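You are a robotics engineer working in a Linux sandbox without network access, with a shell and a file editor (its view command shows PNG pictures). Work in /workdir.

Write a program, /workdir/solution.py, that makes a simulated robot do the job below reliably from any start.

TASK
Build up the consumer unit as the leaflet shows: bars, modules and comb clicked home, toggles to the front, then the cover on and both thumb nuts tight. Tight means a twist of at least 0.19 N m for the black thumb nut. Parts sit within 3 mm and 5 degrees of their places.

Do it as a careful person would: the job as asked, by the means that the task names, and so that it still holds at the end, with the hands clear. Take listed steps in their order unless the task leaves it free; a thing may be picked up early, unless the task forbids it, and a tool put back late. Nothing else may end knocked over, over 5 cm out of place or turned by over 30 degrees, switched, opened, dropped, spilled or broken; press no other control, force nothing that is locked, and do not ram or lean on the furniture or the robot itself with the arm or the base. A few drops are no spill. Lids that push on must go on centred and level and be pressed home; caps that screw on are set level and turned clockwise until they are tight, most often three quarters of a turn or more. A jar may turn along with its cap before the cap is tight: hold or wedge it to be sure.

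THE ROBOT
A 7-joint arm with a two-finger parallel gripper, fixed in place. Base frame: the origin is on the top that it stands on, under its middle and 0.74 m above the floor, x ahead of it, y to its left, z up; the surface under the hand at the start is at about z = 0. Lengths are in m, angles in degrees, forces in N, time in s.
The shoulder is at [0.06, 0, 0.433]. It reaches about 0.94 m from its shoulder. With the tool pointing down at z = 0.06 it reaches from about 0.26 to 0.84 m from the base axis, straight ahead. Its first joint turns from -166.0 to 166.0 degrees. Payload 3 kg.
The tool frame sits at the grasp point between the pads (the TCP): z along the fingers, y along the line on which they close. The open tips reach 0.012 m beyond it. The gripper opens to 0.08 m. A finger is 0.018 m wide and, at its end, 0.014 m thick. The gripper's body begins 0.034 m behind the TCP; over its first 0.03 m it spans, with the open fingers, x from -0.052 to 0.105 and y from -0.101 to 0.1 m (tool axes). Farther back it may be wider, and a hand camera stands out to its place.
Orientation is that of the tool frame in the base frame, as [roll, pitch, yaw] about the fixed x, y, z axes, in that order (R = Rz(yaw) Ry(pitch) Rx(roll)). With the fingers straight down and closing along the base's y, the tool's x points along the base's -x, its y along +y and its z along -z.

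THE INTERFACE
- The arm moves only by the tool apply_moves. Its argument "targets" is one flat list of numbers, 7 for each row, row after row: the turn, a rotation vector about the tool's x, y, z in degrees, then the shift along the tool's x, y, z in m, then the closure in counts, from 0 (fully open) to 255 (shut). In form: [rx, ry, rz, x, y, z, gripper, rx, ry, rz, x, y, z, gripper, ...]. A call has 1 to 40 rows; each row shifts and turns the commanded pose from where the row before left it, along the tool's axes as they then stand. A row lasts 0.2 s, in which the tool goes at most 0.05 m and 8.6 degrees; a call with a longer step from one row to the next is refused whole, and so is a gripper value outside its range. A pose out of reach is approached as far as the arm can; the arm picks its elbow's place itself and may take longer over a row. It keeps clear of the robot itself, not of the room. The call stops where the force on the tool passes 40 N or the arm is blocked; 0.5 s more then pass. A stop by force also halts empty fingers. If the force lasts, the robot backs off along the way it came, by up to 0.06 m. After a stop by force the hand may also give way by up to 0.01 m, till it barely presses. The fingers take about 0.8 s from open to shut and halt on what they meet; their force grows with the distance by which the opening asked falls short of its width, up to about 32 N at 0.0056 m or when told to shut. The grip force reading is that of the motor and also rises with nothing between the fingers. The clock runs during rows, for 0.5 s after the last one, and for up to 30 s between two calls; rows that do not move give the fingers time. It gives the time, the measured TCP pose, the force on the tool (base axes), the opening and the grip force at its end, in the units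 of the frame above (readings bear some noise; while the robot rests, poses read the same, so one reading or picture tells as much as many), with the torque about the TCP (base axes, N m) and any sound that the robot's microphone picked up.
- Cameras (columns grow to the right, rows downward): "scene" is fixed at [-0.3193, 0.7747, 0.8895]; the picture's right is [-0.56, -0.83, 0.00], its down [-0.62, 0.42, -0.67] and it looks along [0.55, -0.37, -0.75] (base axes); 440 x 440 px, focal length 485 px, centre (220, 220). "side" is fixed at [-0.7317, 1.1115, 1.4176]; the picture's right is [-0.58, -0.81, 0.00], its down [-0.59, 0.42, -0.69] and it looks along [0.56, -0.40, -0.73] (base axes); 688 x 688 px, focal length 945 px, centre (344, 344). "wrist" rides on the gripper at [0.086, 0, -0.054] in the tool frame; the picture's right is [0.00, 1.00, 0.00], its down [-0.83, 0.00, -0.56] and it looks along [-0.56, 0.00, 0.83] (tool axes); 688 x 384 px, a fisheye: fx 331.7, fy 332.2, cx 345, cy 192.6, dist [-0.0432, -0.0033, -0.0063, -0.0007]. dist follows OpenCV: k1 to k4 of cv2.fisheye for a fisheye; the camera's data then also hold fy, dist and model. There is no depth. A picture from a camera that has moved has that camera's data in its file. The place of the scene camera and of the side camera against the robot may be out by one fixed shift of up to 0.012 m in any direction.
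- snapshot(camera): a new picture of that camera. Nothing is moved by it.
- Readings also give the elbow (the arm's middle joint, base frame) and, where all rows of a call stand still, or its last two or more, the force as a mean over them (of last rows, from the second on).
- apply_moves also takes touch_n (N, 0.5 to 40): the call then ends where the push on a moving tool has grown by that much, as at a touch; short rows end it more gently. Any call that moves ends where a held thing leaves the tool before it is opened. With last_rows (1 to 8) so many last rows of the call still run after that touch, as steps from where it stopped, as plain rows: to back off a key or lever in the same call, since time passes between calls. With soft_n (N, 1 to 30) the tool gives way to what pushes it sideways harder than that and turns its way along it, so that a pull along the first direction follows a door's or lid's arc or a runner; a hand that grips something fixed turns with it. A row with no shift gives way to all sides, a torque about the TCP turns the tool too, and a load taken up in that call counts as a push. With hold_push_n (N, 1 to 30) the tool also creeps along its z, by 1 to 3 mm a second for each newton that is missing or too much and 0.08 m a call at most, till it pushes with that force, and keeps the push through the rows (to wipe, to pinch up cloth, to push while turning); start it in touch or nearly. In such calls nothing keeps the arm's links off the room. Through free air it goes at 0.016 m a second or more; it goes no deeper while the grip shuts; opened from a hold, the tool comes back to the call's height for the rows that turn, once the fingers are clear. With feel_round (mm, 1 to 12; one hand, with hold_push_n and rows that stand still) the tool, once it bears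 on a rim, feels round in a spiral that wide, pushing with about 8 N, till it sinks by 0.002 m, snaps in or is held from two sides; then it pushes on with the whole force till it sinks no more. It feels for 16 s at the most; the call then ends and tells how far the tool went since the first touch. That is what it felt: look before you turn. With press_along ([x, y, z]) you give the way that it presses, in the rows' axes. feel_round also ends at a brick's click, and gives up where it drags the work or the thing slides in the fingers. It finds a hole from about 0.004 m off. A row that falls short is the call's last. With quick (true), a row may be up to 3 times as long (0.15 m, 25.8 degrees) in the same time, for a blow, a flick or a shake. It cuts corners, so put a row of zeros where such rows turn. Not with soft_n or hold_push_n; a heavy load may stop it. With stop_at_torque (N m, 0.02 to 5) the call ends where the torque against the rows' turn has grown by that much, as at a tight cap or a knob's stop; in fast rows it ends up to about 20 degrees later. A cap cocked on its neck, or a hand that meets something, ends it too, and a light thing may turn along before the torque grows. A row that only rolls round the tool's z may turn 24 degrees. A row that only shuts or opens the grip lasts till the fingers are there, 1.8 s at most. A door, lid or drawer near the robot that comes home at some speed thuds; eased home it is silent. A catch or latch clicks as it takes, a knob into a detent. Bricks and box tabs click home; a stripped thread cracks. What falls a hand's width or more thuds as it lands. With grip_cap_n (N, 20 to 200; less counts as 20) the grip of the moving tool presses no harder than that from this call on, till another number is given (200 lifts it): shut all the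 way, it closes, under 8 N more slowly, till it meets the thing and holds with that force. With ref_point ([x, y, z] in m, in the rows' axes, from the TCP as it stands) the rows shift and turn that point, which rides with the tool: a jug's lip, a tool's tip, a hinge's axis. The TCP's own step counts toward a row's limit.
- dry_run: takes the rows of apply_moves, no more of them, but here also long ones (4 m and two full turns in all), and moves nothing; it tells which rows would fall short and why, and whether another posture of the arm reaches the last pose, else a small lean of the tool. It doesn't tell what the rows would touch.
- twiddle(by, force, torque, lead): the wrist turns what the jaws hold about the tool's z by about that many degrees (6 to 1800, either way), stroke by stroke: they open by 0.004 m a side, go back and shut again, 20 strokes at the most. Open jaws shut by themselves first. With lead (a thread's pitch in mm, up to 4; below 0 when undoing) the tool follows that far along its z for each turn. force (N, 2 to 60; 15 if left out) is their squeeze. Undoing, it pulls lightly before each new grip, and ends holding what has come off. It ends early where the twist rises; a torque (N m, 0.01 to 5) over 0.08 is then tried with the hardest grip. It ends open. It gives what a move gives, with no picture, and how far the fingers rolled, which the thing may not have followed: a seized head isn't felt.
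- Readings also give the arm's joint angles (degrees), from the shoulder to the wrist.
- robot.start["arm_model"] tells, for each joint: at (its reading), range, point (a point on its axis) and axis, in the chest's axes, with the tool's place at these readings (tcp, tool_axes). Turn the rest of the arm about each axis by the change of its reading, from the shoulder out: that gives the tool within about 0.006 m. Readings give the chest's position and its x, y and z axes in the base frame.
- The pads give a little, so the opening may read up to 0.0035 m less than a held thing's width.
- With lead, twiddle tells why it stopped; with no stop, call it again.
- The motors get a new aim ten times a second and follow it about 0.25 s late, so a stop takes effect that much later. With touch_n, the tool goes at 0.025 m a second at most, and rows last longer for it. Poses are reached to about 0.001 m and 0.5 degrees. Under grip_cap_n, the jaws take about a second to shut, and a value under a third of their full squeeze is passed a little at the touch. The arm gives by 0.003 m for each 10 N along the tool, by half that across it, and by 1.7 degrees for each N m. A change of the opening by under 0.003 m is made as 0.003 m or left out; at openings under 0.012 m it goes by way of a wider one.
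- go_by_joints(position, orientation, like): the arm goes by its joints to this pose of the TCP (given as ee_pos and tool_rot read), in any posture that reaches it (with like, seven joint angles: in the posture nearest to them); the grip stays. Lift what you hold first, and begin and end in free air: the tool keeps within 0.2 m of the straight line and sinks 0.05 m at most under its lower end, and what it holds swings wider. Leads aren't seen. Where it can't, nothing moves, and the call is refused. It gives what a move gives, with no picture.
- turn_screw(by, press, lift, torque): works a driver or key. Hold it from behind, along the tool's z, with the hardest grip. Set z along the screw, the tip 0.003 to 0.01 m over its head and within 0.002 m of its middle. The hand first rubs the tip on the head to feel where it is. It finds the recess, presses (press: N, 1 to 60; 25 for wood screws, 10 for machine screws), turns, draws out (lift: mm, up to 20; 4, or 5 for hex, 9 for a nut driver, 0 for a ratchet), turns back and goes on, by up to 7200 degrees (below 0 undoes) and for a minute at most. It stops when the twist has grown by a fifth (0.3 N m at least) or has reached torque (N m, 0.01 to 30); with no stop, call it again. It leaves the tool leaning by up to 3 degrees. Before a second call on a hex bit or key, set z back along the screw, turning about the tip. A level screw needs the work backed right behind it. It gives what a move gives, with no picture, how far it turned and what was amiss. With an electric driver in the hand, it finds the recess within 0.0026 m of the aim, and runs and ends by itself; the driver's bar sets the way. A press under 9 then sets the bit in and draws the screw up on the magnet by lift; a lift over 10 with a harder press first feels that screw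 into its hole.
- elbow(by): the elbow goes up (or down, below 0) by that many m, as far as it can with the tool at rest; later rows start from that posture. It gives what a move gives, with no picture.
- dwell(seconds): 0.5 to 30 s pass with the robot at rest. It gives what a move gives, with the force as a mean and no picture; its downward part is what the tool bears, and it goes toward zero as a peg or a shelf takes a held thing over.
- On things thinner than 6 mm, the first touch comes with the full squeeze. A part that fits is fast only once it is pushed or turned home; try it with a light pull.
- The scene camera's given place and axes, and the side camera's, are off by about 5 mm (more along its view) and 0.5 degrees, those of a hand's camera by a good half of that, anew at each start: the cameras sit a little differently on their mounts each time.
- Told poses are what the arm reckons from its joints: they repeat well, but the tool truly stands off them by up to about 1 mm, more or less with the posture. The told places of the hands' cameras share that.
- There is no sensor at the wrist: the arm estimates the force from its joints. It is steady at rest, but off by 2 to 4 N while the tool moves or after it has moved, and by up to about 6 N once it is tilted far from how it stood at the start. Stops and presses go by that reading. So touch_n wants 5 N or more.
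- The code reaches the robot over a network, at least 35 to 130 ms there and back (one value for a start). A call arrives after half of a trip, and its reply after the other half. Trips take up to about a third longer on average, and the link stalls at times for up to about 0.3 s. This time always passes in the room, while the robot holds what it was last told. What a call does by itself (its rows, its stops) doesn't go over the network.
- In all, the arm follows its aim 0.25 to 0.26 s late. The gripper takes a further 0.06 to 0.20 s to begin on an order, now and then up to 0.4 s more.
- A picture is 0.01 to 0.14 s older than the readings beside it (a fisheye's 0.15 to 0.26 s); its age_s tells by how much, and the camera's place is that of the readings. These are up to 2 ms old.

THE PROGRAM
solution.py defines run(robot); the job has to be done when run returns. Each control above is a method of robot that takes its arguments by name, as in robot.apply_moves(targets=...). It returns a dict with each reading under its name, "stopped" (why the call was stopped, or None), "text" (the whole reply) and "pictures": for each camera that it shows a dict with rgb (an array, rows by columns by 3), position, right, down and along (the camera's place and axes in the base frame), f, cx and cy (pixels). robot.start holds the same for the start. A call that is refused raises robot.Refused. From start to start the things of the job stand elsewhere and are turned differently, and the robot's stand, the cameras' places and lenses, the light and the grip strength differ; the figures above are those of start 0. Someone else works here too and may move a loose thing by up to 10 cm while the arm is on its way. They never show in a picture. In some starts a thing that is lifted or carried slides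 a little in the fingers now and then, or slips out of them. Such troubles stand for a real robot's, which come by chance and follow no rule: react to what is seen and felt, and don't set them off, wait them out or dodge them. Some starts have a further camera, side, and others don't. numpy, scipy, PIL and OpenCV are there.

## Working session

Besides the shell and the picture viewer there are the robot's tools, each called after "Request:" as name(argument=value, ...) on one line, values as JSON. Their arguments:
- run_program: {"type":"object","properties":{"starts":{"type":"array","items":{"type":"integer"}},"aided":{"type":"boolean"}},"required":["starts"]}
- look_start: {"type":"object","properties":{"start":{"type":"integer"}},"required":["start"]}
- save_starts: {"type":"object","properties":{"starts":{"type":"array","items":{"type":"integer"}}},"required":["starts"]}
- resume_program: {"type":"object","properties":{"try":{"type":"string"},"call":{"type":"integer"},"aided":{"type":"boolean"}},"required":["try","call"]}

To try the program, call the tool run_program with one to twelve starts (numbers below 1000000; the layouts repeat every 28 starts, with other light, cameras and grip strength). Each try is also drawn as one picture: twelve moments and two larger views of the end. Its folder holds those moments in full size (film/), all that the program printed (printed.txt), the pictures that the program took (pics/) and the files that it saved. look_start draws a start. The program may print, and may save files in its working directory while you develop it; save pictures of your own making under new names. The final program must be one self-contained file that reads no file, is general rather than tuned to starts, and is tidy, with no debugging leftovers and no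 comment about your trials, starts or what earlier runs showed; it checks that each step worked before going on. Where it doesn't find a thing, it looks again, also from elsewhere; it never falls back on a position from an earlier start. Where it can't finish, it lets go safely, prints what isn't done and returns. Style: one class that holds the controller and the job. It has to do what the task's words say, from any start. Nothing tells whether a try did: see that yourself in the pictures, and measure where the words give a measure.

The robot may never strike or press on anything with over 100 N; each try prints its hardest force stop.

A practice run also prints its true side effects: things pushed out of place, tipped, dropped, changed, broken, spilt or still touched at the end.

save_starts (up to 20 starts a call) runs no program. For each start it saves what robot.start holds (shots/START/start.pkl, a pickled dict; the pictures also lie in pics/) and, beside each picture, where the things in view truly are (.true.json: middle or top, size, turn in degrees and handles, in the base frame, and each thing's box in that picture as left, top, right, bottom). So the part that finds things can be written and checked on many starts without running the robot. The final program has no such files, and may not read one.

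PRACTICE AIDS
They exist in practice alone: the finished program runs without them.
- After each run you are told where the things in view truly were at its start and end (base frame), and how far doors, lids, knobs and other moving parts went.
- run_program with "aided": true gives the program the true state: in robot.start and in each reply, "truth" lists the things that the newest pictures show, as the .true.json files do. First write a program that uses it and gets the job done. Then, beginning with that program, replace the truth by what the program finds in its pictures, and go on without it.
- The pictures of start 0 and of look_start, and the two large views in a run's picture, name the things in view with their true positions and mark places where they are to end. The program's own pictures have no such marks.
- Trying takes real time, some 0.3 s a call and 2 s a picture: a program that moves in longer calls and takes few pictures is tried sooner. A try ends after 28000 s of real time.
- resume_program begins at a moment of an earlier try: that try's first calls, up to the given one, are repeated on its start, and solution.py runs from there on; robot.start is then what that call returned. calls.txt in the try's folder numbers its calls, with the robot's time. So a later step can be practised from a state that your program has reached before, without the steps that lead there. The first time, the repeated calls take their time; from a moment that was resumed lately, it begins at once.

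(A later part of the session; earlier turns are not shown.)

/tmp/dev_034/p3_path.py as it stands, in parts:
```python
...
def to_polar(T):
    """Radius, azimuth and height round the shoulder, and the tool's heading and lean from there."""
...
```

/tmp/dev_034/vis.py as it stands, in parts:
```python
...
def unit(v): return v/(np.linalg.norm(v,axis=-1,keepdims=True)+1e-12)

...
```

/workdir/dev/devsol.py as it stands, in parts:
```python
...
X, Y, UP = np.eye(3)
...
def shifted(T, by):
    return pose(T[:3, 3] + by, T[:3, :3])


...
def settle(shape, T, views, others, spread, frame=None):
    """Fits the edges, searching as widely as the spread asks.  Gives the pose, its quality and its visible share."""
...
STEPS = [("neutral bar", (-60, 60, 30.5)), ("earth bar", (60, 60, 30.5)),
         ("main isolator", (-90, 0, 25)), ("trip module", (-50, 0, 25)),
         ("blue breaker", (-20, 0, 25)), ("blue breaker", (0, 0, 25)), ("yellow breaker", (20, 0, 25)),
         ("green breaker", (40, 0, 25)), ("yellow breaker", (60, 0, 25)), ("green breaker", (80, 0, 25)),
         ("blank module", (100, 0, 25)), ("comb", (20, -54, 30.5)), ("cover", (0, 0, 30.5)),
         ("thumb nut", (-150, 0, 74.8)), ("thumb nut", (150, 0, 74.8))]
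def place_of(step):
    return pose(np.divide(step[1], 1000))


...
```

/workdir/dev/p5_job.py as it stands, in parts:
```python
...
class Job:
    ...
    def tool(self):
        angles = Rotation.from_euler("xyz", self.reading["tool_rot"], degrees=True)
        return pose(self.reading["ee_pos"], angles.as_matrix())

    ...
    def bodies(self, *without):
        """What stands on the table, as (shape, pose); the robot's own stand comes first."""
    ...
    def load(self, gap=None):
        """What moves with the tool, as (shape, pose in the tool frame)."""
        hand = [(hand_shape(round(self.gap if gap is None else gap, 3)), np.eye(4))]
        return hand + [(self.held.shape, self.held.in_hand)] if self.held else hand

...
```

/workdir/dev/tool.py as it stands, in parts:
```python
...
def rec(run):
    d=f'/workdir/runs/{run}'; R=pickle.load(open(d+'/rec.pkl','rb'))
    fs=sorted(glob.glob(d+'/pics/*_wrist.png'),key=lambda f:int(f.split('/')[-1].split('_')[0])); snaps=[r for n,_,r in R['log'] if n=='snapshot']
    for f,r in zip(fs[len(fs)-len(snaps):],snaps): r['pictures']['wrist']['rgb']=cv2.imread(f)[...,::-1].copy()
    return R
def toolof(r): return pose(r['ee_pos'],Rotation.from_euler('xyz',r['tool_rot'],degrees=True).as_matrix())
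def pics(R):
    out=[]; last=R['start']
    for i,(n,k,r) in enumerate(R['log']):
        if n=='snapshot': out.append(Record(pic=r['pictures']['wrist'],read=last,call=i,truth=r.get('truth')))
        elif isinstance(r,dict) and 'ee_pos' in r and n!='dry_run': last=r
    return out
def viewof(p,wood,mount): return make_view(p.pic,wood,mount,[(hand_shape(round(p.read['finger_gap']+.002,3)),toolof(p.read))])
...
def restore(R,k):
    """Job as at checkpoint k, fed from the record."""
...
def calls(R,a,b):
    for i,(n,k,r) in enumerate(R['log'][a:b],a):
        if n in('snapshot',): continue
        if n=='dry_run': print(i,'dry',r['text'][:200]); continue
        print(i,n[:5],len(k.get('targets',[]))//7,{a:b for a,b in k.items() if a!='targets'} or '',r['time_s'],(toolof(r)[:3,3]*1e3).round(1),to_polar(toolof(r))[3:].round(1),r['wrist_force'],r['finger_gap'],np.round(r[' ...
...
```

View /workdir/v/m.png

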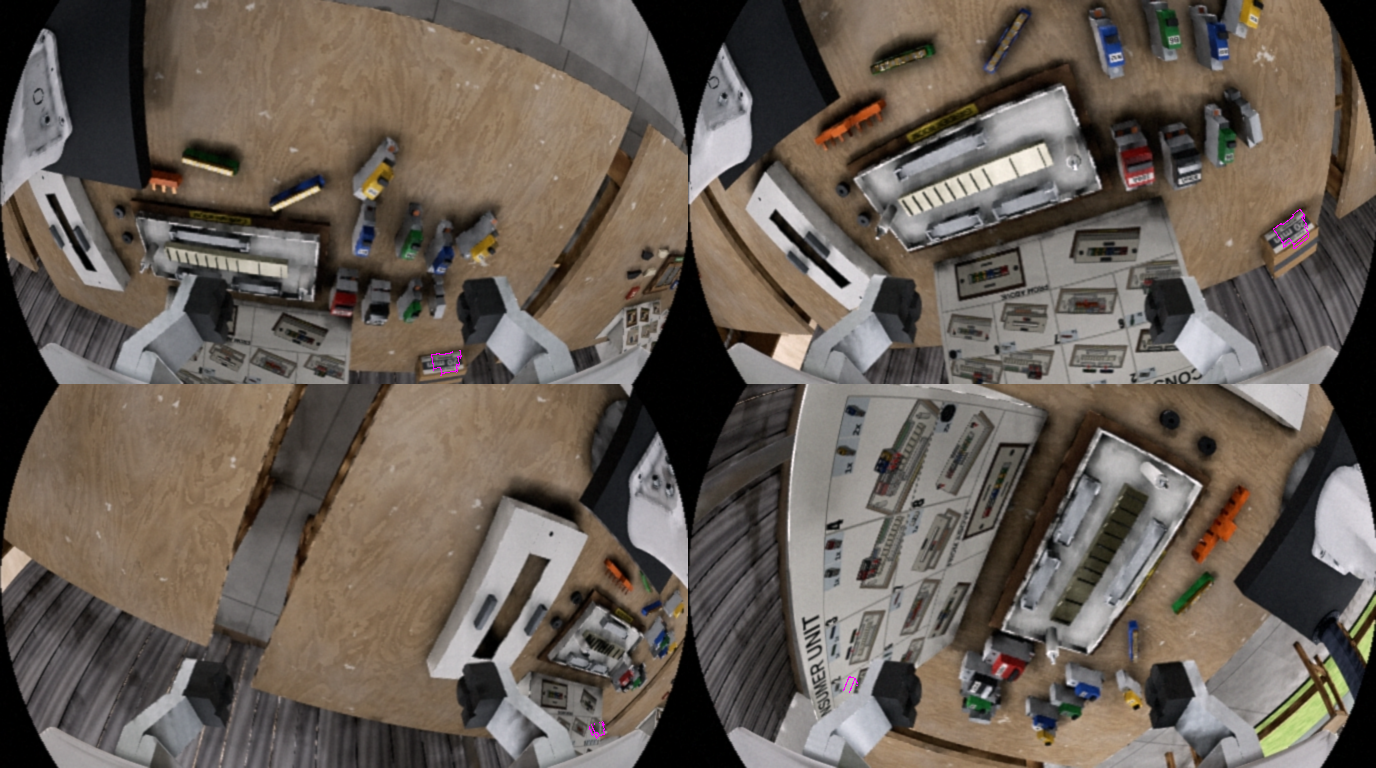

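```bash
cd /workdir && grep -h "search blank" runs/036*/notes.txt | cut -c1-170; echo; python3 - <<'EOF'
import glob,re,ast
for f in sorted(glob.glob('/workdir/runs/03[3457]*/notes.txt')):
    L=[l for l in open(f) if 'search blank' in l]
    out=[]
    for l in L:
        a=ast.literal_eval(l[l.index('['):].strip())
        if not a: continue
        far=[b for b in a[1:] if abs(b[1][0]-a[0][1][0])+abs(b[1][1]-a[0][1][1])>60]
        out.append(f"{a[0][0]}"+(f"/{far[0][0]}" if far else ''))
    print(f.split('/')[-2],' '.join(out[:14]))
EOF
echo; for k in "blank" "blue br" "trip" "main" "neutral" "earth" "comb" "cover" "thumb"; do echo -n "$k seated: "; for f in runs/03[457]*/notes.txt; do awk -v k="$k" '/^== /{c=index($0,k)} c&&/seated/{printf "%s ",$NF}' $f; done; echo; done
```

```text
  search blank module [(0.68, (750, 434, 0, -111), 0, 0), (0.62, (750, 434, 0, 69), 0, 0)]
  search blank module [(0.67, (749, 434, 0, -111), 0, 0), (0.66, (749, 434, 0, -111), 0, 0), (0.56, (749, 434, 0, 69), 0, 0)]
  search blank module [(0.72, (449, 360, 0, -140), 0, 0), (0.59, (449, 360, 0, 41), 0, 0)]
  search blank module [(0.79, (380, 14, 29, -140), 0, 3), (0.23, (175, -163, 48, 1), 68, 3), (0.2, (371, 11, 56, -133), 7, 3)]
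  search blank module [(0.83, (380, 14, 29, -140), 0, 3), (0.1, (410, -67, 9, -157), 90, 1), (0.09, (352, 65, 42, 131), 68, 3)]
  search blank module [(0.69, (330, 279, 0, -140), 0, 0), (0.58, (330, 279, 0, 40), 0, 0)]
  search blank module [(0.66, (348, 750, 0, -59), 0, 0), (0.56, (349, 750, 0, 123), 0, 0), (0.56, (349, 750, 0, 122), 0, 0)]
  search blank module [(0.78, (348, 751, 0, -59), 0, 0), (0.64, (348, 751, 0, 121), 0, 0), (0.64, (348, 751, 0, 121), 0, 0)]
  search blank module [(0.65, (129, 519, 0, -100), 0, 0), (0.55, (129, 519, 0, 80), 0, 0), (0.54, (129, 519, 0, 81), 0, 0)]
  search blank module [(0.92, (305, 197, 25, -99), 0, 3), (0.09, (224, 5, 71, -39), 125, 3), (0.08, (334, 178, 46, -52), 113, 2)]
  search blank module [(0.96, (305, 197, 25, -99), 0, 3), (0.47, (306, 197, 28, -99), 1, 3), (0.12, (270, 230, 76, -8), 149, 3)]

033_start21 0.74 0.43 0.39 0.38 0.37 0.37 0.38 0.36 0.37 0.41 0.37 0.37 0.29 0.75
033_start23 0.62 0.65 0.66
033_start28 0.56 0.51 0.48 0.53
033_start31 0.6 0.59 0.67
033_start33 0.62 0.56 0.72
034_start56 0.64 0.76 0.62
034_start57 0.52 0.52 0.7
034_start58 0.58 0.56 0.59
034_start59 0.58 0.61 0.69
034_start60 0.69 0.76
034_start61 0.62 0.61 0.77
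035_start62 0.61 0.6 0.67
035_start63 0.71 0.79
035_start64 0.7 0.76
035_start65 0.62 0.67 0.69
035_start66 0.67 0.61 0.7 0.72 0.72
035_start68 0.62 0.27 0.29 0.3 0.71 0.72 0.73/0.24 0.63 0.73 0.74 0.74/0.4 0.65
037_start66 0.66 0.59 0.71
037_start69 0.48/0.46 0.48 0.51 0.48 0.5 0.47/0.46 0.47 0.49 0.45/0.44 0.46/0.45 0.46/0.22 0.39/0.3 0.36/0.09 0.33/0.26
037_start70 0.67 0.75
037_start72 0.66 0.72 0.69
037_start74 0.49 0.72 0.73 0.76 0.75 0.83 0.81 0.82 0.82 0.81

blank seated: 0.92 0.86 0.88 0.84 0.88 0.89 0.86 0.88 0.9 0.91 0.85 0.81 0.86 0.89 0.9 0.88 0.93 
blue br seated: 0.78 0.8 0.72 0.7 0.79 0.8 0.71 0.72 0.71 0.77 0.78 0.76 0.73 0.71 0.71 0.76 0.75 0.76 0.8 0.78 0.76 0.75 0.71 0.69 0.76 0.78 0.75 0.77 0.73 0.73 0.74 0.75 0.77 0.79 
trip seated: 0.81 0.79 0.88 0.81 0.81 0.8 0.78 0.74 0.85 0.89 0.86 0.74 0.86 0.83 0.81 0.83 0.8 
main seated: 0.77 0.72 0.78 0.73 0.75 0.75 0.72 0.75 0.77 0.8 0.78 0.68 0.78 0.76 0.76 0.76 0.77 
neutral seated: 0.59 0.55 0.65 0.6 0.55 0.54 0.53 0.54 0.61 0.66 0.61 0.5 0.6 0.56 0.6 0.59 0.58 
earth seated: 0.56 0.53 0.64 0.6 0.5 0.54 0.52 0.49 0.56 0.64 0.6 0.45 0.58 0.51 0.53 0.55 0.55 
comb seated: 0.56 0.55 0.63 0.57 0.58 0.61 0.59 0.61 0.67 0.63 0.62 0.48 0.62 0.62 0.58 0.59 0.63 
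cover seated: 0.85 0.79 0.83 0.79 0.84 0.84 0.81 0.86 0.84 0.86 0.84 0.79 0.82 0.85 0.84 0.86 0.88 
thumb seated: 0.72 0.76 0.68 0.69 0.76 0.75 0.71 0.73 0.75 0.7 0.74 0.77 0.73 0.78 0.71 0.74 0.7 0.73 0.8 0.79 0.79 0.69 0.66 0.75 0.75 0.77 0.8 0.72 0.65 0.74 0.69 0.78 0.79 
```

```bash
cd /workdir && cat > /tmp/a.py <<'EOF'
exec(open('dev/tool.py').read())
note=lambda *a:None
for run in ['037_start69','037_start70','037_start72','037_start74','035_start63','034_start57']:
    R=rec(run); P=pics(R); out=[]; seen=set()
    for k,st in enumerate(R['states']):
        n=17-len(st['things'])
        if n in seen: continue
        seen.add(n)
        job=restore(R,k); name=STEPS[n][0]
        th=[t for t in job.things if t.name==name][0]; th.goal=place_of(STEPS[n])
        p=[p for p in P if p.call<st['call']][-1]; v=viewof(p,job.wood,job.mount)
        seat=job.unit.T@th.goal
        T,q,_=settle(th.shape,shifted(seat,.002*UP),[v],job.bodies(th),(1,1,3,1,1,1))
        out.append(f"{name[:5]} {q:.2f}")
    print(run,', '.join(out))
EOF
python3 /tmp/a.py; grep -h "search" runs/036*/notes.txt | grep -E "\[\([0-9.]+, \([-0-9, ]+\), 0, 3\)" | awk '{print $2,$3,$4,$5}' | tr -d '[(,' | awk '{k=$1; for(i=2;i<=NF;i++) if($i ~ /^0\./){a[k]=a[k]" "$i;break}} END{for(k in a) print k,a[k]}'
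```

```text
037_start69 neutr 0.09, earth 0.09, main  0.28, trip  0.21, blue  0.14, blue  0.16, yello 0.10, green 0.12, yello 0.09, green 0.10, blank 0.44, comb 0.06, cover 0.29, thumb 0.00, thumb 0.00
037_start70 neutr 0.05, earth 0.11, main  0.20, trip  0.20, blue  0.13, blue  0.15, yello 0.09, green 0.11, yello 0.12, green 0.10, blank 0.43, comb 0.05, cover 0.28, thumb 0.00, thumb 0.00
037_start72 neutr 0.06, earth 0.11, main  0.27, trip  0.20, blue  0.13, blue  0.14, yello 0.11, green 0.10, yello 0.10, green 0.10, blank 0.44, comb 0.06, cover 0.26, thumb 0.00, thumb 0.00
037_start74 neutr 0.08, earth 0.10, main  0.35, trip  0.19, blue  0.13, blue  0.15, yello 0.12, green 0.12, yello 0.10, green 0.09, blank 0.46, comb 0.06, cover 0.24, thumb 0.00, thumb 0.00
035_start63 neutr 0.04, earth 0.06, main  0.15, trip  0.17, blue  0.11, blue  0.14, yello 0.09, green 0.08, yello 0.09, green 0.11, blank 0.43, comb 0.04, cover 0.25, thumb 0.00, thumb 0.00
034_start57 neutr 0.10, earth 0.05, main  0.24, trip  0.20, blue  0.13, blue  0.15, yello 0.11, green 0.09, yello 0.09, green 0.10, blank 0.42, comb 0.05, cover 0.27, thumb 0.00, thumb 0.00
neutral  0.55 0.58 0.47 0.51 0.46 0.52
comb  0.62 0.63 0.6 0.6
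yellow  0.65 0.7 0.63 0.68 0.67 0.7 0.66 0.68
main  0.71 0.76 0.74
thumb  0.82 0.8 0.67 0.73 0.67 0.73 0.68 0.72 0.66 0.71 0.65 0.7 0.69 0.72
blank  0.79 0.83 0.92 0.96
cover  0.84 0.83 0.83 0.82
trip  0.84 0.84 0.84
earth  0.51 0.54 0.45 0.47
green  0.71 0.75 0.69 0.75 0.69 0.72 0.73 0.77
blue  0.71 0.75 0.7 0.75 0.72 0.72 0.7 0.73
```

```bash
cd /workdir && cat > /tmp/a.py <<'EOF'
exec(open('dev/tool.py').read())
R=pickle.load(open('runs/037_start66/rec.pkl','rb'))
calls(R,738,762)
print([r['text'] for n,k,r in R['log'] if n=='twiddle'][4])
import glob
for f in sorted(glob.glob('runs/0[23]*/rec.pkl')):
    if '036' in f: continue
    try: R=pickle.load(open(f,'rb'))
    except Exception as e: continue
    for i,(n,k,r) in enumerate(R['log']):
        if isinstance(r,dict) and 'passed its limit' in str(r.get('stopped')):
            print(f.split('/')[1],i,n,{a:b for a,b in k.items() if a!='targets'},r['stopped'][:70],to_polar(toolof(r)).round(2),np.round(r['joint angles']),r.get('heard'))
EOF
python3 /tmp/a.py | cut -c1-330; cat dev/p3_path.py
```

```text
739 apply 3  1604.5 [350.4 -15.4 109. ] [47.5  0.2 -0.2] [-0.6, -0.4, -1.0] 0.0244 [  1  19 -10 170 -22  -9 -31]  
741 apply 12 {'touch_n': 6} 1607.5 [350.3 -15.4  94.6] [47.6  0.1 -0.6] [0.4, 0.8, 0.5] 0.0243 [  3  23 -11 168 -21 -12 -32] stopped in row 9: the force on the tool changed by as much as was asked; the commanded pose now lies on the row's line, as far along as the tool got 
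742 apply 6 {'hold_push_n': 8, 'feel_round': 3} 1612.8 [350.8 -16.4  94.4] [47.3  0.3 -0.6] [0.9, 0.1, 4.3] 0.0243 [  2  23 -10 168 -21 -12 -31] stopped in row 6: it sank and bears again, or is held from two sides; the commanded pose is now the measured one 
743 apply 25 {'hold_push_n': 6} 1618.6 [350.9 -16.1  93.6] [-110.     0.1   -0.7] [2.7, 0.6, 8.7] 0.0243 [-15  25  22 166  43 -13  76]  
744 apply 1  1620.0 [350.9 -16.1  93.6] [-110.     0.1   -0.6] [0.0, 0.4, -0.4] 0.0382 [-15  25  22 166  43 -13  76]  
745 apply 28  1626.2 [350.1 -15.4  89.6] [90.1  0.2 -0.1] [-0.2, 0.9, -0.1] 0.0382 [  7  25 -18 166 -39 -13 -59]  
746 twidd 0 {'by': 900, 'force': 30, 'torque': 0.3, 'lead': 1.0} 1669.0 [351.  -16.2  87.4] [178.9   0.    0.1] [-0.2, -0.5, -1.0] 0.036 [-25  32  34 158  74 -18 116] the force on the tool passed its limit at 57 N (the readings are from after the stop); the commanded pose is now the measured one 
747 apply 20  1673.6 [350.7 -15.6  87.4] [-19.8  -0.1   0.1] [0.4, -0.5, 0.0] 0.0355 [ -6  24   6 168  12 -12  10]  
748 apply 16  1677.4 [350.7 -16.2  91. ] [90.4 -0.1  0.1] [0.3, -0.4, -0.8] 0.0355 [  6  24 -16 167 -33 -12 -64]  
749 twidd 0 {'by': 900, 'force': 30, 'torque': 0.3, 'lead': 1.0} 1731.0 [349.9 -14.8  89.4] [-91.2  -0.4   0. ] [1.0, -0.4, 0.2] 0.0382 [-12  26  19 166  41 -13  58]  
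750 apply 20  1735.6 [350.  -15.   89.5] [12.3 -0.6  0.1] [0.6, 0.3, -0.9] 0.0382 [ -1  24  -2 168  -1 -12 -11]  
751 apply 12  1738.6 [350.5 -15.3  91.3] [90.1 -0.   0.1] [0.9, -0.1, -0.7] 0.0382 [  6  24 -16 167 -34 -12 -63]  
752 twidd 0 {'by': 900, 'force': 30, 'torque': 0.3, 'lead': 1.0} 1767.2 [349.  -15.2  89.8] [-4.5 -0.  -0.1] [-0.4, 0.3, 0.4] 0.0384 [ -4  24   2 169   4 -12   1] the twist at the wrist rose to the torque asked for 
753 apply 20  1771.8 [348.9 -15.   89.8] [42.  -0.1  0.1] [-0.7, -0.3, -0.8] 0.0384 [  1  24  -8 168 -14 -12 -30]  
754 apply 9  1774.2 [350.7 -15.4  91.8] [89.9 -0.2 -0.1] [-0.6, 1.1, -0.9] 0.0384 [  6  24 -17 167 -34 -12 -62]  
755 twidd 0 {'by': 900, 'force': 30, 'torque': 0.3, 'lead': 1.0} 1787.8 [349.4 -15.1  91.8] [65.8  0.3 -0.1] [-0.3, 0.6, -0.9] 0.0393 [  3  24 -12 168 -25 -12 -46] the twist at the wrist rose to the torque asked for 
756 apply 20  1792.4 [349.4 -15.2  91.7] [64.8  0.3 -0.1] [-0.8, 0.0, -1.3] 0.0393 [  3  24 -12 168 -25 -12 -46]  
757 apply 4  1793.8 [349.5 -14.5 141.4] [64.7  0.3 -0.1] [0.2, 0.1, -1.3] 0.0393 [-11   9   0 172 -27  -1 -46]  
759 apply 1  1795.4 [349.4 -15.2 141.8] [64.8  0.3 -0.1] [0.8, -0.1, 0.0] 0.0513 [-11   9   0 172 -27   0 -46]  
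760 apply 3  1796.6 [414.2 -18.1 170.2] [64.7  0.4  0.1] [0.1, 0.4, 0.5] 0.0513 [-28   6  22 163 -11  11 -57]  
761 apply 4  1798.0 [418.7 -18.6 249.6] [64.8  0.4 -0.1] [-0.3, 1.3, -0.3] 0.0513 [-27 -12  26 163  12  28 -74]  
time_s: 1669.0
ee_pos: [0.351, -0.0162, 0.0874]
tool_rot: [-180.0, 0.1, -4.3]
wrist_force: [-0.2, -0.5, -1.0]
mean force: [-5.7, 0.76, 16.25]
torque: [0.12, 0.01, -0.32]
finger_gap: 0.036
grasp_force: 0.2
joint angles: [-25.3, 31.5, 34.4, 158.4, 73.8, -17.8, 116.2]
elbow: [0.2819, -0.053, 0.6671]
chest position: [0.0002, -0.0001, 0.4331]
chest axes: [[1.0, 0.0, 0.0], [0.0, 1.0, 0.0001], [0.0, -0.0001, 1.0]]
stops so far: 1, the hardest at 57 N
stopped: the force on the tool passed its limit at 57 N (the readings are from after the stop); the commanded pose is now the measured one
fingers rolled: 810.0
strokes: 5
029_start48 526 apply_moves {'touch_n': 12} stopped in row 9: the force on the tool passed its limit at 40 N (the  [  0.47  83.31   0.03 -40.11  -0.13  -0.15] [ 94.  43.  -5. 132.  32.   7.  16.] None
030_start17 185 apply_moves {'touch_n': 26} stopped in row 13: the force on the tool passed its limit at 40 N (the [  0.43 -60.33   0.08  56.43   0.25  -0.17] [-51.  30.  -5. 144.  24.   6. -75.] snap
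030_start24 225 apply_moves {'touch_n': 26} stopped in row 12: the force on the tool passed its limit at 40 N (the [ 0.42 -5.54  0.08 52.74  0.06  0.08] [-16.  30.   5. 146. -27.   5. -32.] snap
031_start27 188 apply_moves {'touch_n': 26} stopped in row 11: the force on the tool passed its limit at 40 N (the [ 0.43 45.72  0.08 44.18 -0.49  0.22] [ 43.  30.   1. 145. -10.   6. -36.] snap
032_start27 395 apply_moves {'hold_push_n': 8} stopped in row 1: the force on the tool passed its limit at 40 N (the  [  0.8   56.46   0.05 123.53 -16.64 -10.91] [  57.   78.    4.   50.  -30.   44. -102.] None
033_start23 2528 apply_moves {} stopped in row 4: the force on the tool passed its limit at 162 N (the [ 0.35  4.33  0.13 -4.03  0.21  4.4 ] [-26.  16.  23. 158. -30.  13.  26.] None
033_start23 2531 apply_moves {} stopped in row 4: the force on the tool passed its limit at 71 N (the  [ 0.37  4.35  0.14 -3.85  1.17 17.36] [-31.  21.  30. 147. -19.  34.  17.] pop
033_start23 2537 apply_moves {} stopped in row 4: the force on the tool passed its limit at 64 N (the  [  0.44   5.85   0.16  38.11 -30.58  35.38] [  5.  33.  10. 117. -29.  76.  -9.] None
033_start23 2542 apply_moves {} stopped in row 4: the force on the tool passed its limit at 49 N (the  [  0.36   6.     0.15 -50.46  35.89  29.72] [-14.  24.   8. 137.  27.  61.  16.] None
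033_start23 2548 apply_moves {} stopped in row 5: the force on the tool passed its limit at 51 N (the  [  0.46  11.8    0.13  79.61 -53.58   9.41] [ 18.  36.   9. 122. -58.  69. -18.] None
033_start23 2554 apply_moves {} stopped in row 4: the force on the tool passed its limit at 40 N (the  [ 0.4   9.69  0.14 -9.49  4.31 27.97] [  1.  24.   7. 134.   1.  50.   7.] None
033_start23 2558 apply_moves {} stopped in row 5: the force on the tool passed its limit at 91 N (the  [  0.37  11.96   0.13 -57.32  35.8   24.01] [ -4.  25.   5. 138.  33.  56.  18.] pop, pop
033_start33 286 apply_moves {'touch_n': 26} stopped in row 13: the force on the tool passed its limit at 42 N (the [ 0.49 52.17  0.09 37.83  0.36  0.03] [ 62.  34.  -7. 135.  19.  12. -52.] snap
035_start68 163 apply_moves {'touch_n': 26} stopped in row 13: the force on the tool passed its limit at 40 N (the [ 0.47  0.66  0.09 45.14  0.78 -0.49] [ -4.  31.   3. 139.  -6.   9. -41.] snap
037_start66 746 twiddle {'by': 900, 'force': 30, 'torque': 0.3, 'lead': 1.0} the force on the tool passed its limit at 57 N (the readings are from  [  0.29  -3.19   0.09 178.89   0.     0.1 ] [-25.  32.  34. 158.  74. -18. 116.] None
# ---------------------------------------------------------------- paths

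SHOULDER = np.array([0.06, 0.0, 0.433])
WRIST_RADIUS = 0.14


def to_polar(T):
    """Radius, azimuth and height round the shoulder, and the tool's heading and lean from there."""
    offset = T[:2, 3] - SHOULDER[:2]
    axes = turn(-bearing(offset)) @ T[:3, :3] @ FINGERS_DOWN
    lean = direction(np.cross(UP, axes[:, 2])) * np.degrees(np.arccos(np.clip(axes[2, 2], -1, 1)))
    heading = (bearing(turn(-1, lean) @ axes[:, 0]) + 135) % 360 - 135
    return np.array([norm(offset), bearing(offset), T[2, 3], heading, *lean[:2]])


def from_polar(radius, azimuth, height, heading, roll=0.0, pitch=0.0):
    place = turn(azimuth) @ [radius, 0, height] + SHOULDER * [1, 1, 0]
    return pose(place, turn(azimuth) @ turn(1, [roll, pitch, 0]) @ turn(heading) @ FINGERS_DOWN)


def wrist_at(T):
    """The wrist's place from the shoulder at a tool pose."""
    flange = T[:3, 3] - 0.207 * T[:3, 2] - SHOULDER
    return flange - 0.088 * direction(flange - (flange @ T[:3, 2]) * T[:3, 2])


def stretch(T):
    return norm(wrist_at(T))


def wrist_bend(T):
    """The sines by which the hand is bent from the forearm with the elbow up: inward and sideways."""
    wrist, d = wrist_at(T), stretch(T)
    slope = np.arccos(wrist[2] / d) + np.arccos(min(1, (d * d + 0.0476) / (0.7856 * d)))
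    return (T[:3, 2] @ turn(bearing(wrist)) @ turn(np.degrees(slope) + 12.1, Y))[:2]


def strained(T):
    """Whether a pose takes the elbow or the wrist to the end of its range."""
    inward, sideways = wrist_bend(T)
    return stretch(T) < 0.225 or inward < (0.1 if abs(sideways) > 0.1 else -0.5)


def outward(T):
    return direction(np.r_[T[:2, 3] - SHOULDER[:2], 0])


def eased(T):
    """The pose, moved outward till the arm is no longer folded tightly nor its wrist straight."""
    while stretch(T) < 0.27 or stretch(T) < 0.4 and wrist_bend(T)[0] < 0.17:
        T = shifted(T, 0.005 * outward(T))
    return T


def arc(A, B):
    """Poses from A to B along an arc round the shoulder that keeps the wrist within its range."""
    a, b = to_polar(A), to_polar(B)
    count = int(max(1, np.ceil(np.abs((b - a) / [0.03, 4, 0.03, 8, 6, 6]).max())))
    return [from_polar(*(a + (b - a) * i / count)) for i in range(1, count + 1)]


def rows_along(poses, closure, step=0.04, spin=8.0):
    rows = []
    for A, B in zip(poses, poses[1:]):
        rotation, shift = rotation_vector(A[:3, :3].T @ B[:3, :3]), B[:3, 3] - A[:3, 3]
        n = int(max(1, np.ceil(norm(shift) / step), np.ceil(norm(rotation) / spin)))
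        rows += [[*rotation / n, *shift / n @ A[:3, :3] @ turn(i / n, rotation), closure] for i in range(n)]
    return rows


def closure_for(gap):
    return int(np.clip(255 * (1 - gap / 0.08), 0, 255))


def between(A, B, share):
    rotation = rotation_vector(A[:3, :3].T @ B[:3, :3])
    return pose(A[:3, 3] + share * (B - A)[:3, 3], A[:3, :3] @ turn(share, rotation))


def line(A, B, step=0.03):
    distance, angle = difference(A, B)
    count = int(np.ceil(max(distance / step, angle / 8) - 1e-6))
    return [between(A, B, i / count) for i in range(1, count + 1)] or [B]


def within_reach(T, spare_turn=0, spare_stretch=0.0):
    return (0.19 + spare_stretch < stretch(T) < 0.715 - spare_stretch
            and -115 + spare_turn < to_polar(T)[3] < 205 - spare_turn)


def can_grip(T):
    """Whether the fingers point downward enough and close along the table."""
    return abs(T[2, 1]) < 0.65 and T[2, 2] < -0.35


def room(load, T, bodies, limit=0.02, table=True):
    """Least distance from what the tool carries at T to the bodies and the table, up to the limit."""
    return min(clearance(shape, T @ H, bodies, min(limit, lowest(shape, T @ H)) if table else limit)
               for shape, H in load)


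def lifted(load, T, height):
    """The pose, raised till what the tool carries is that high over the table."""
    return shifted(T, UP * max(0, height - min(lowest(shape, T @ H) for shape, H in load)))


def alike_poses(A, B, distance, angle):
    return (np.array(difference(A, B)) < (distance, angle)).all()


def alike(thing, A, B, distance, angle):
    return any(alike_poses(A @ pose(axes=turn(a)), B, distance, angle + 8 * thing.kind.round)
               for a in thing.kind.turns)
```

```bash
cd /workdir && cat dev/p1_geo.py; grep -h twiddle runs/03[457]*/notes.txt | sed -E 's/.*(None|asked for|measured one) ([0-9.]+) \[([^]]*)\].*/\2 \3/' | awk '{printf "%s:%s ",$1,$4}'
```

```text
"""Builds up the consumer unit: bars, modules, comb, cover and thumb nuts.

Every thing is a model of boxes and cylinders.  The hand camera finds it by colour, and its
edges are then fitted to the picture, on the table as well as in the hand.  Poses are 4 x 4
matrices in the base frame, in m; the tables of sizes are in mm.
"""
from contextlib import suppress
from functools import lru_cache
from itertools import islice, product
from types import SimpleNamespace as Record

import cv2
import numpy as np
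from numpy.linalg import inv, norm
from scipy.spatial.transform import Rotation

# ---------------------------------------------------------------- poses

X, Y, UP = np.eye(3)
FINGERS_DOWN = np.diag([-1.0, 1.0, -1.0])


def pose(place=(0, 0, 0), axes=np.eye(3)):
    T = np.eye(4)
    T[:3, :3], T[:3, 3] = axes, place
    return T


def turn(degrees, axis=UP):
    return Rotation.from_rotvec(np.radians(degrees) * np.asarray(axis, float)).as_matrix()


def rotation_vector(axes):
    return Rotation.from_matrix(axes).as_rotvec(degrees=True)


def apply(T, points):
    return np.asarray(points) @ T[:3, :3].T + T[:3, 3]


def shifted(T, by):
    return pose(T[:3, 3] + by, T[:3, :3])


def direction(v):
    return v / (norm(v, axis=-1, keepdims=True) + 1e-12)


def upright(v):
    """The least turn that makes a vector point up."""
    return Rotation.align_vectors([UP], [direction(np.array(v, float))])[0].as_matrix()


def bearing(v):
    return np.degrees(np.arctan2(v[1], v[0]))


def difference(A, B):
    """Distance and angle between two poses."""
    return norm(A[:3, 3] - B[:3, 3]), norm(rotation_vector(A[:3, :3].T @ B[:3, :3]))


def tool_down(place, heading):
    """Tool pose with the fingers down and the camera looking along the heading."""
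    return pose(place, turn(heading) @ FINGERS_DOWN)


# ---------------------------------------------------------------- models

PAINTS = dict(wood=(135, 113, 90), board=(62, 42, 27), label=(110, 96, 24), white=(180, 178, 177),
              grey=(145, 146, 149), rail=(160, 156, 140), slate=(88, 92, 101), black=(33, 33, 35),
              hole=(8, 8, 8), red=(140, 34, 32), blue=(29, 64, 138), yellow=(185, 150, 40),
              green=(34, 102, 50), orange=(175, 80, 28), brass=(140, 118, 70))
PAINT = {name: i for i, name in enumerate(PAINTS)}


def box(paint, x, y, z):
    """A solid; each range is a pair of bounds or a half width."""
    return PAINT[paint], False, [(-r, r) if np.isscalar(r) else sorted(r) for r in (x, y, z)]


def cylinder(paint, x, radius, z):
    return PAINT[paint], True, [(x - radius, x + radius), (-radius, radius), z]


def make_shape(solids, step=2.0):
    """The solids as arrays, with points and tangents along all of their edges."""
    paint, is_round, ranges = (np.array(a) for a in zip(*solids))
    lo, hi = ranges[..., 0] / 1000, ranges[..., 1] / 1000
    points, tangents = [], []
    for low, size, rounded in zip(lo, hi - lo, is_round):
        if rounded:
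            t = np.linspace(0, 2 * np.pi, max(16, int(size[0] * 3140 / step)), endpoint=False)
            for z in (0, 1):
                points.append(low + size * np.c_[0.5 + np.cos(t) / 2, 0.5 + np.sin(t) / 2, z + 0 * t])
                tangents.append(np.c_[-np.sin(t), np.cos(t), 0 * t])
            continue
        for axis, u, v in product(range(3), (0, 1), (0, 1)):
            n = int(size[axis] * 1000 / step + 0.4)
            t = (np.arange(n) + 0.5) / max(n, 1)
            points.append(low + size * np.roll(np.c_[t, u + 0 * t, v + 0 * t], axis, 1))
            tangents.append(np.tile(np.eye(3)[axis], (n, 1)))
    corners = np.vstack([np.where(pick, hi, lo) for pick in product((False, True), repeat=3)])
    return Record(lo=lo, hi=hi, paint=paint, round=is_round, bounds=np.array([lo.min(0), hi.max(0)]),
                  points=np.vstack(points), tangents=np.vstack(tangents), corners=corners)


def joined(shape, part, offset):
    """One shape of two, the second shifted by the offset."""
    moved = {name: getattr(part, name) + offset for name in ("lo", "hi", "bounds", "points", "corners")}
    whole = Record(**{name: np.concatenate([array, moved.get(name, getattr(part, name))])
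                      for name, array in vars(shape).items()})
    whole.bounds = np.array([whole.lo.min(0), whole.hi.max(0)])
    return whole


def holder_solids(x, y, length, width):
    """A holder for a bar or the comb: a pedestal with a three-sided wall at each end."""
    a, b = length / 2 + 0.5, width / 2 + 0.5
    solids = [box("grey", (x - a - 3, x + a + 3), (y - b - 3, y + b + 3), (15, 30))]
    for s in (-1, 1):
        solids.append(box("grey", (x + s * a, x + s * (a + 3)), (y - b - 3, y + b + 3), (30, 36)))
        solids += [box("grey", (x + s * (a - 12), x + s * (a + 3)), (y + t * b, y + t * (b + 3)), (30, 36))
                   for t in (-1, 1)]
    return solids


def unit_shape():
    solids = [box("board", 185, 100, (0, 12)), box("label", 55.2, (-97.8, -83.7), (11, 12.2)),
              box("white", 170, 80, (12, 15)), box("rail", 120, 17.3, (15, 30))]
    for s in (-1, 1):
        solids += [box("white", 170, (s * 77, s * 80), (12, 29.8)),
                   box("white", (s * 167, s * 170), 80, (12, 29.8)),
                   cylinder("white", s * 150, 8.8, (15, 71)), cylinder("grey", s * 150, 3, (71, 89))]
        solids += holder_solids(s * 60, 60, 90, 14)
    solids += [box("black", (x - 0.4, x + 0.4), 15, (30, 36)) for x in (-110, -70, *range(-30, 111, 20))]
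    return make_shape(solids + holder_solids(20, -54, 140, 12), 3.0)


def module_shape(paint, half):
    solids = [box("grey", half, (-31, 41), (5, 45.5)), box("grey", half, (-41, -31), (5, 21.2)),
              box("grey", half, (-41, -18.3), (0, 5)), box("grey", half, (18.3, 41), (0, 5)),
              box(paint, half, 22.2, (45.5, 65.3))]
    if paint != "grey":
        solids += [box("grey" if paint == "black" else "black", half - 2.3, (-13.7, -5.6), (65.3, 73)),
                   box("white", half - 1.6, (7.4, 16.6), (65, 65.5))]
    return make_shape(solids, 1.5)


def bar_shape(paint):
    return make_shape([box(paint, 44.8, 6.8, (0, 18)), box("brass", 41, 3.9, (18, 25.7))], 1.5)


def comb_shape():
    teeth = [box("orange", (x - 3.1, x + 3.1), (5.9, 21), (16.6, 18)) for x in range(-60, 61, 20)]
    return make_shape([box("orange", 70, 5.9, (0, 22)), box("orange", 14.8, 5.9, (22, 40))] + teeth, 1.5)


def cover_shape():
    solids = []
    for s in (-1, 1):
        solids += [box("white", 170, (s * 23.8, s * 80), (41.5, 44.2)),
                   box("white", (s * 110.4, s * 170), 80, (41.5, 44.2)),
                   box("white", 170, (s * 77, s * 80), (0, 44.2)),
                   box("white", (s * 167, s * 170), 80, (0, 44.2)),
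                   box("slate", 29.6, (s * 49.8, s * 60.3), (44.2, 61.8)),
                   cylinder("hole", s * 150, 3.8, (44, 44.25))]
    return make_shape(solids)


def nut_shape():
    return make_shape([cylinder("black", 0, 12.7, (4.9, 16)), cylinder("black", 0, 7, (0, 4.9)),
                       cylinder("hole", 0, 4, (-0.05, 16.05))], 1.0)


@lru_cache(maxsize=None)
def hand_shape(gap):
    """The gripper, its cameras and the wrist in the tool frame, at an opening in m."""
    g = gap * 500
    solids = [box("white", 21, 101, (-50, -34)), box("white", 30, 101, (-102, -50)),
              box("black", (-52, -20), 16, (-72, -34)), box("black", (68, 106), 17, (-82, -42)),
              box("black", (30, 75), 7, (-105, -68)), box("white", 48, 48, (-270, -102))]
    for s in (-1, 1):
        solids += [box("black", 9, (s * g, s * (g + 14)), (-7, 12)),
                   box("white", 10, (s * g, s * (g + 20)), (-16, -7)),
                   box("white", 11, (s * g, s * (g + 27)), (-34, -16))]
    return make_shape(solids, 8.0)


STAND = make_shape([box("black", (-200, 146), (-132, 217), (70, 101)), cylinder("grey", 0, 110, (0, 12)),
                    cylinder("grey", 0, 70, (12, 70)), box("white", (-95, 75), 95, (101, 240)),
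                    cylinder("white", 60, 75, (101, 430))], 6.0)
LEAFLET_FOOT = make_shape([box("white", 210, (0, 191), (-2, 1)), box("white", 130, (120, 186), (0, 20))], 6.0)


def pieces(sequence, size):
    return [sequence[i:i + size] for i in range(0, len(sequence), size)]


def cast_on_shape(shape, origin, all_rays):
    """Distance, paint and face of the nearest solid along each ray, in the shape's frame."""
    all_rays = np.where(np.abs(all_rays) < 1e-9, 1e-9, all_rays)
    distance, (paint, face) = np.full(len(all_rays), np.inf), np.zeros((2, len(all_rays)), int)
    t = (shape.bounds[:, None] - origin) / all_rays
    hits = np.flatnonzero(np.maximum(t.min(0).max(1), 0) <= t.max(0).min(1))
    for hit in pieces(hits, 1000):
        rays = all_rays[hit]
        a, b = (shape.lo - origin) / rays[:, None], (shape.hi - origin) / rays[:, None]
        near, far = np.minimum(a, b), np.maximum(a, b)
        for i in np.flatnonzero(shape.round):
            centre = (shape.lo[i, :2] + shape.hi[i, :2]) / 2 - origin[:2]
            radius = (shape.hi[i, 0] - shape.lo[i, 0]) / 2
            A, B = (rays[:, :2] ** 2).sum(1), rays[:, :2] @ centre
            D = B * B - A * (centre @ centre - radius ** 2)
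            root = np.sqrt(np.maximum(D, 0))
            near[:, i, :2] = np.where(D > 0, (B - root) / A, np.inf)[:, None]
            far[:, i, :2] = ((B + root) / A)[:, None]
        t = np.maximum(np.maximum(near[..., 0], near[..., 1]), near[..., 2])
        t[(t > np.minimum(np.minimum(far[..., 0], far[..., 1]), far[..., 2])) | (t < 0)] = np.inf
        first, row = t.argmin(1), np.arange(len(hit))
        distance[hit], paint[hit], face[hit] = t[row, first], shape.paint[first], near[row, first].argmax(1)
    return distance, paint, face


def cast(bodies, origin, rays):
    """The same for the table and a list of (shape, pose), in the base frame."""
    distance = (origin[2] + 1e-4) / np.maximum(-rays[:, 2], 1e-3)
    paint, face = np.full(len(rays), PAINT["wood"]), np.full(len(rays), 2)
    for shape, T in bodies:
        t, p, f = cast_on_shape(shape, (origin - T[:3, 3]) @ T[:3, :3], rays @ T[:3, :3])
        nearer = t < distance
        distance[nearer], paint[nearer], face[nearer] = t[nearer], p[nearer], f[nearer]
    return distance, paint, face


def gap_to_shape(shape, points, limit):
    """Least distance (below 0 inside) from points in a shape's frame to the shape."""
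    points = points[((points > shape.bounds[0] - limit) & (points < shape.bounds[1] + limit)).all(1)]
    if not len(points):
        return limit
    offset = points[:, None] - (shape.lo + shape.hi) / 2
    half = (shape.hi - shape.lo) / 2
    d = np.abs(offset) - half
    d[:, shape.round, 0] = norm(offset[:, shape.round, :2], axis=2) - half[shape.round, 0]
    d[:, shape.round, 1] = -1
    return min(limit, (norm(np.maximum(d, 0), axis=2) + np.minimum(d.max(2), 0)).min())


def clearance(shape, T, bodies, limit=0.02):
    """Least distance between a shape at T and the bodies, up to the limit."""
    least = limit
    for other, U in bodies:
        relative = inv(U) @ T
        corners = apply(relative, shape.corners)
        if ((corners.min(0) < other.bounds[1] + least) & (corners.max(0) > other.bounds[0] - least)).all():
            least = gap_to_shape(other, np.vstack([corners, apply(relative, shape.points)]), least)
            least = min(least, gap_to_shape(shape, apply(inv(relative), other.points[::2]), max(least, 0)))
            if least < min(limit, 0):
                break
    return least


def lowest(shape, T):
    return apply(T, shape.points)[:, 2].min()


def middle(shape, T):
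    return apply(T, shape.bounds.mean(0))


def reversed_pose(shape, T, axis=UP):
    """A shape's pose after half a turn round an axis through its middle."""
    centre, axes = middle(shape, T), turn(180, axis)
    return pose(centre - axes @ centre, axes) @ T
900.0:13.92 900.0:12.62 234.0:17.02 411.0:16.52 900.0:16.21 900.0:16.01 263.0:15.91 17.0:16.01 900.0:13.34 900.0:16.04 185.0:15.84 22.0:18.34 900.0:13.35 900.0:15.55 203.0:17.45 1.0:17.35 900.0:15.43 900.0:15.03 198.0:17.13 2.0:16.73 900.0:12.77 890.0:15.97 246.0:17.27 22.0:17.17 900.0:13.5 900.0:15.4 212.0:16.5 17.0:16.3 900.0:15.65 900.0:15.95 215.0:14.85 17.0:17.25 900.0:13.77 900.0:14.37 185.0:15.97 15.0:16.17 900.0:13.48 900.0:14.78 206.0:16.78 2.0:16.68 900.0:13.72 900.0:13.62 233.0:14.12 1.0:16.52 900.0:12.19 900.0:13.39 189.0:17.19 11.0:16.79 900.0:14.69 900.0:14.89 234.0:16.29 0.0:16.69 900.0:14.88 900.0:14.08 203.0:15.98 1.0:16.18 900.0:12.39 900.0:15.39 234.0:16.19 2.0:17.39 900.0:12.29 900.0:14.89 203.0:16.69 2.0:16.69 900.0:13.64 900.0:13.24 234.0:16.84 22.0:16.94 900.0:15.58 900.0:14.28 202.0:16.68 1.0:16.28 900.0:14.56 900.0:14.16 264.0:16.46 17.0:16.46 900.0:13.33 900.0:16.53 209.0:16.53 1.0:16.33 900.0:13.67 900.0:14.27 248.0:16.17 2.0:16.77 900.0:13.35 900.0:14.15 248.0:16.25 900.0:14.44 900.0:13.64 191.0:15.04 1.0:17.34 900.0:14.15 900.0:13.75 181.0:16.55 1.0:16.15 900.0:14.87 900.0:15.77 241.0:16.37 234.0:16.17 810.0:12.4 900.0:14.4 320.0:14.8 22.0:16.8 900.0:14.98 900.0:14.58 212.0:15.08 17.0:16.38 900.0:13.45 900.0:14.15 182.0:16.55 2.0:17.45 900.0:14.41 900.0:14.21 206.0:16.11 17.0:17.01 900.0:14.14 900.0:14.04 203.0:16.14 2.0:16.44 900.0:15.71 900.0:14.31 207.0:16.41 17.0:16.01 900.0:13.81 900.0:14.11 203.0:17.41 2.0:16.11 900.0:14.5 900.0:14. 234.0:16.1 1.0:16.4 900.0:12.62 900.0:14.82 195.0:16.92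 1.0:16.82 
```

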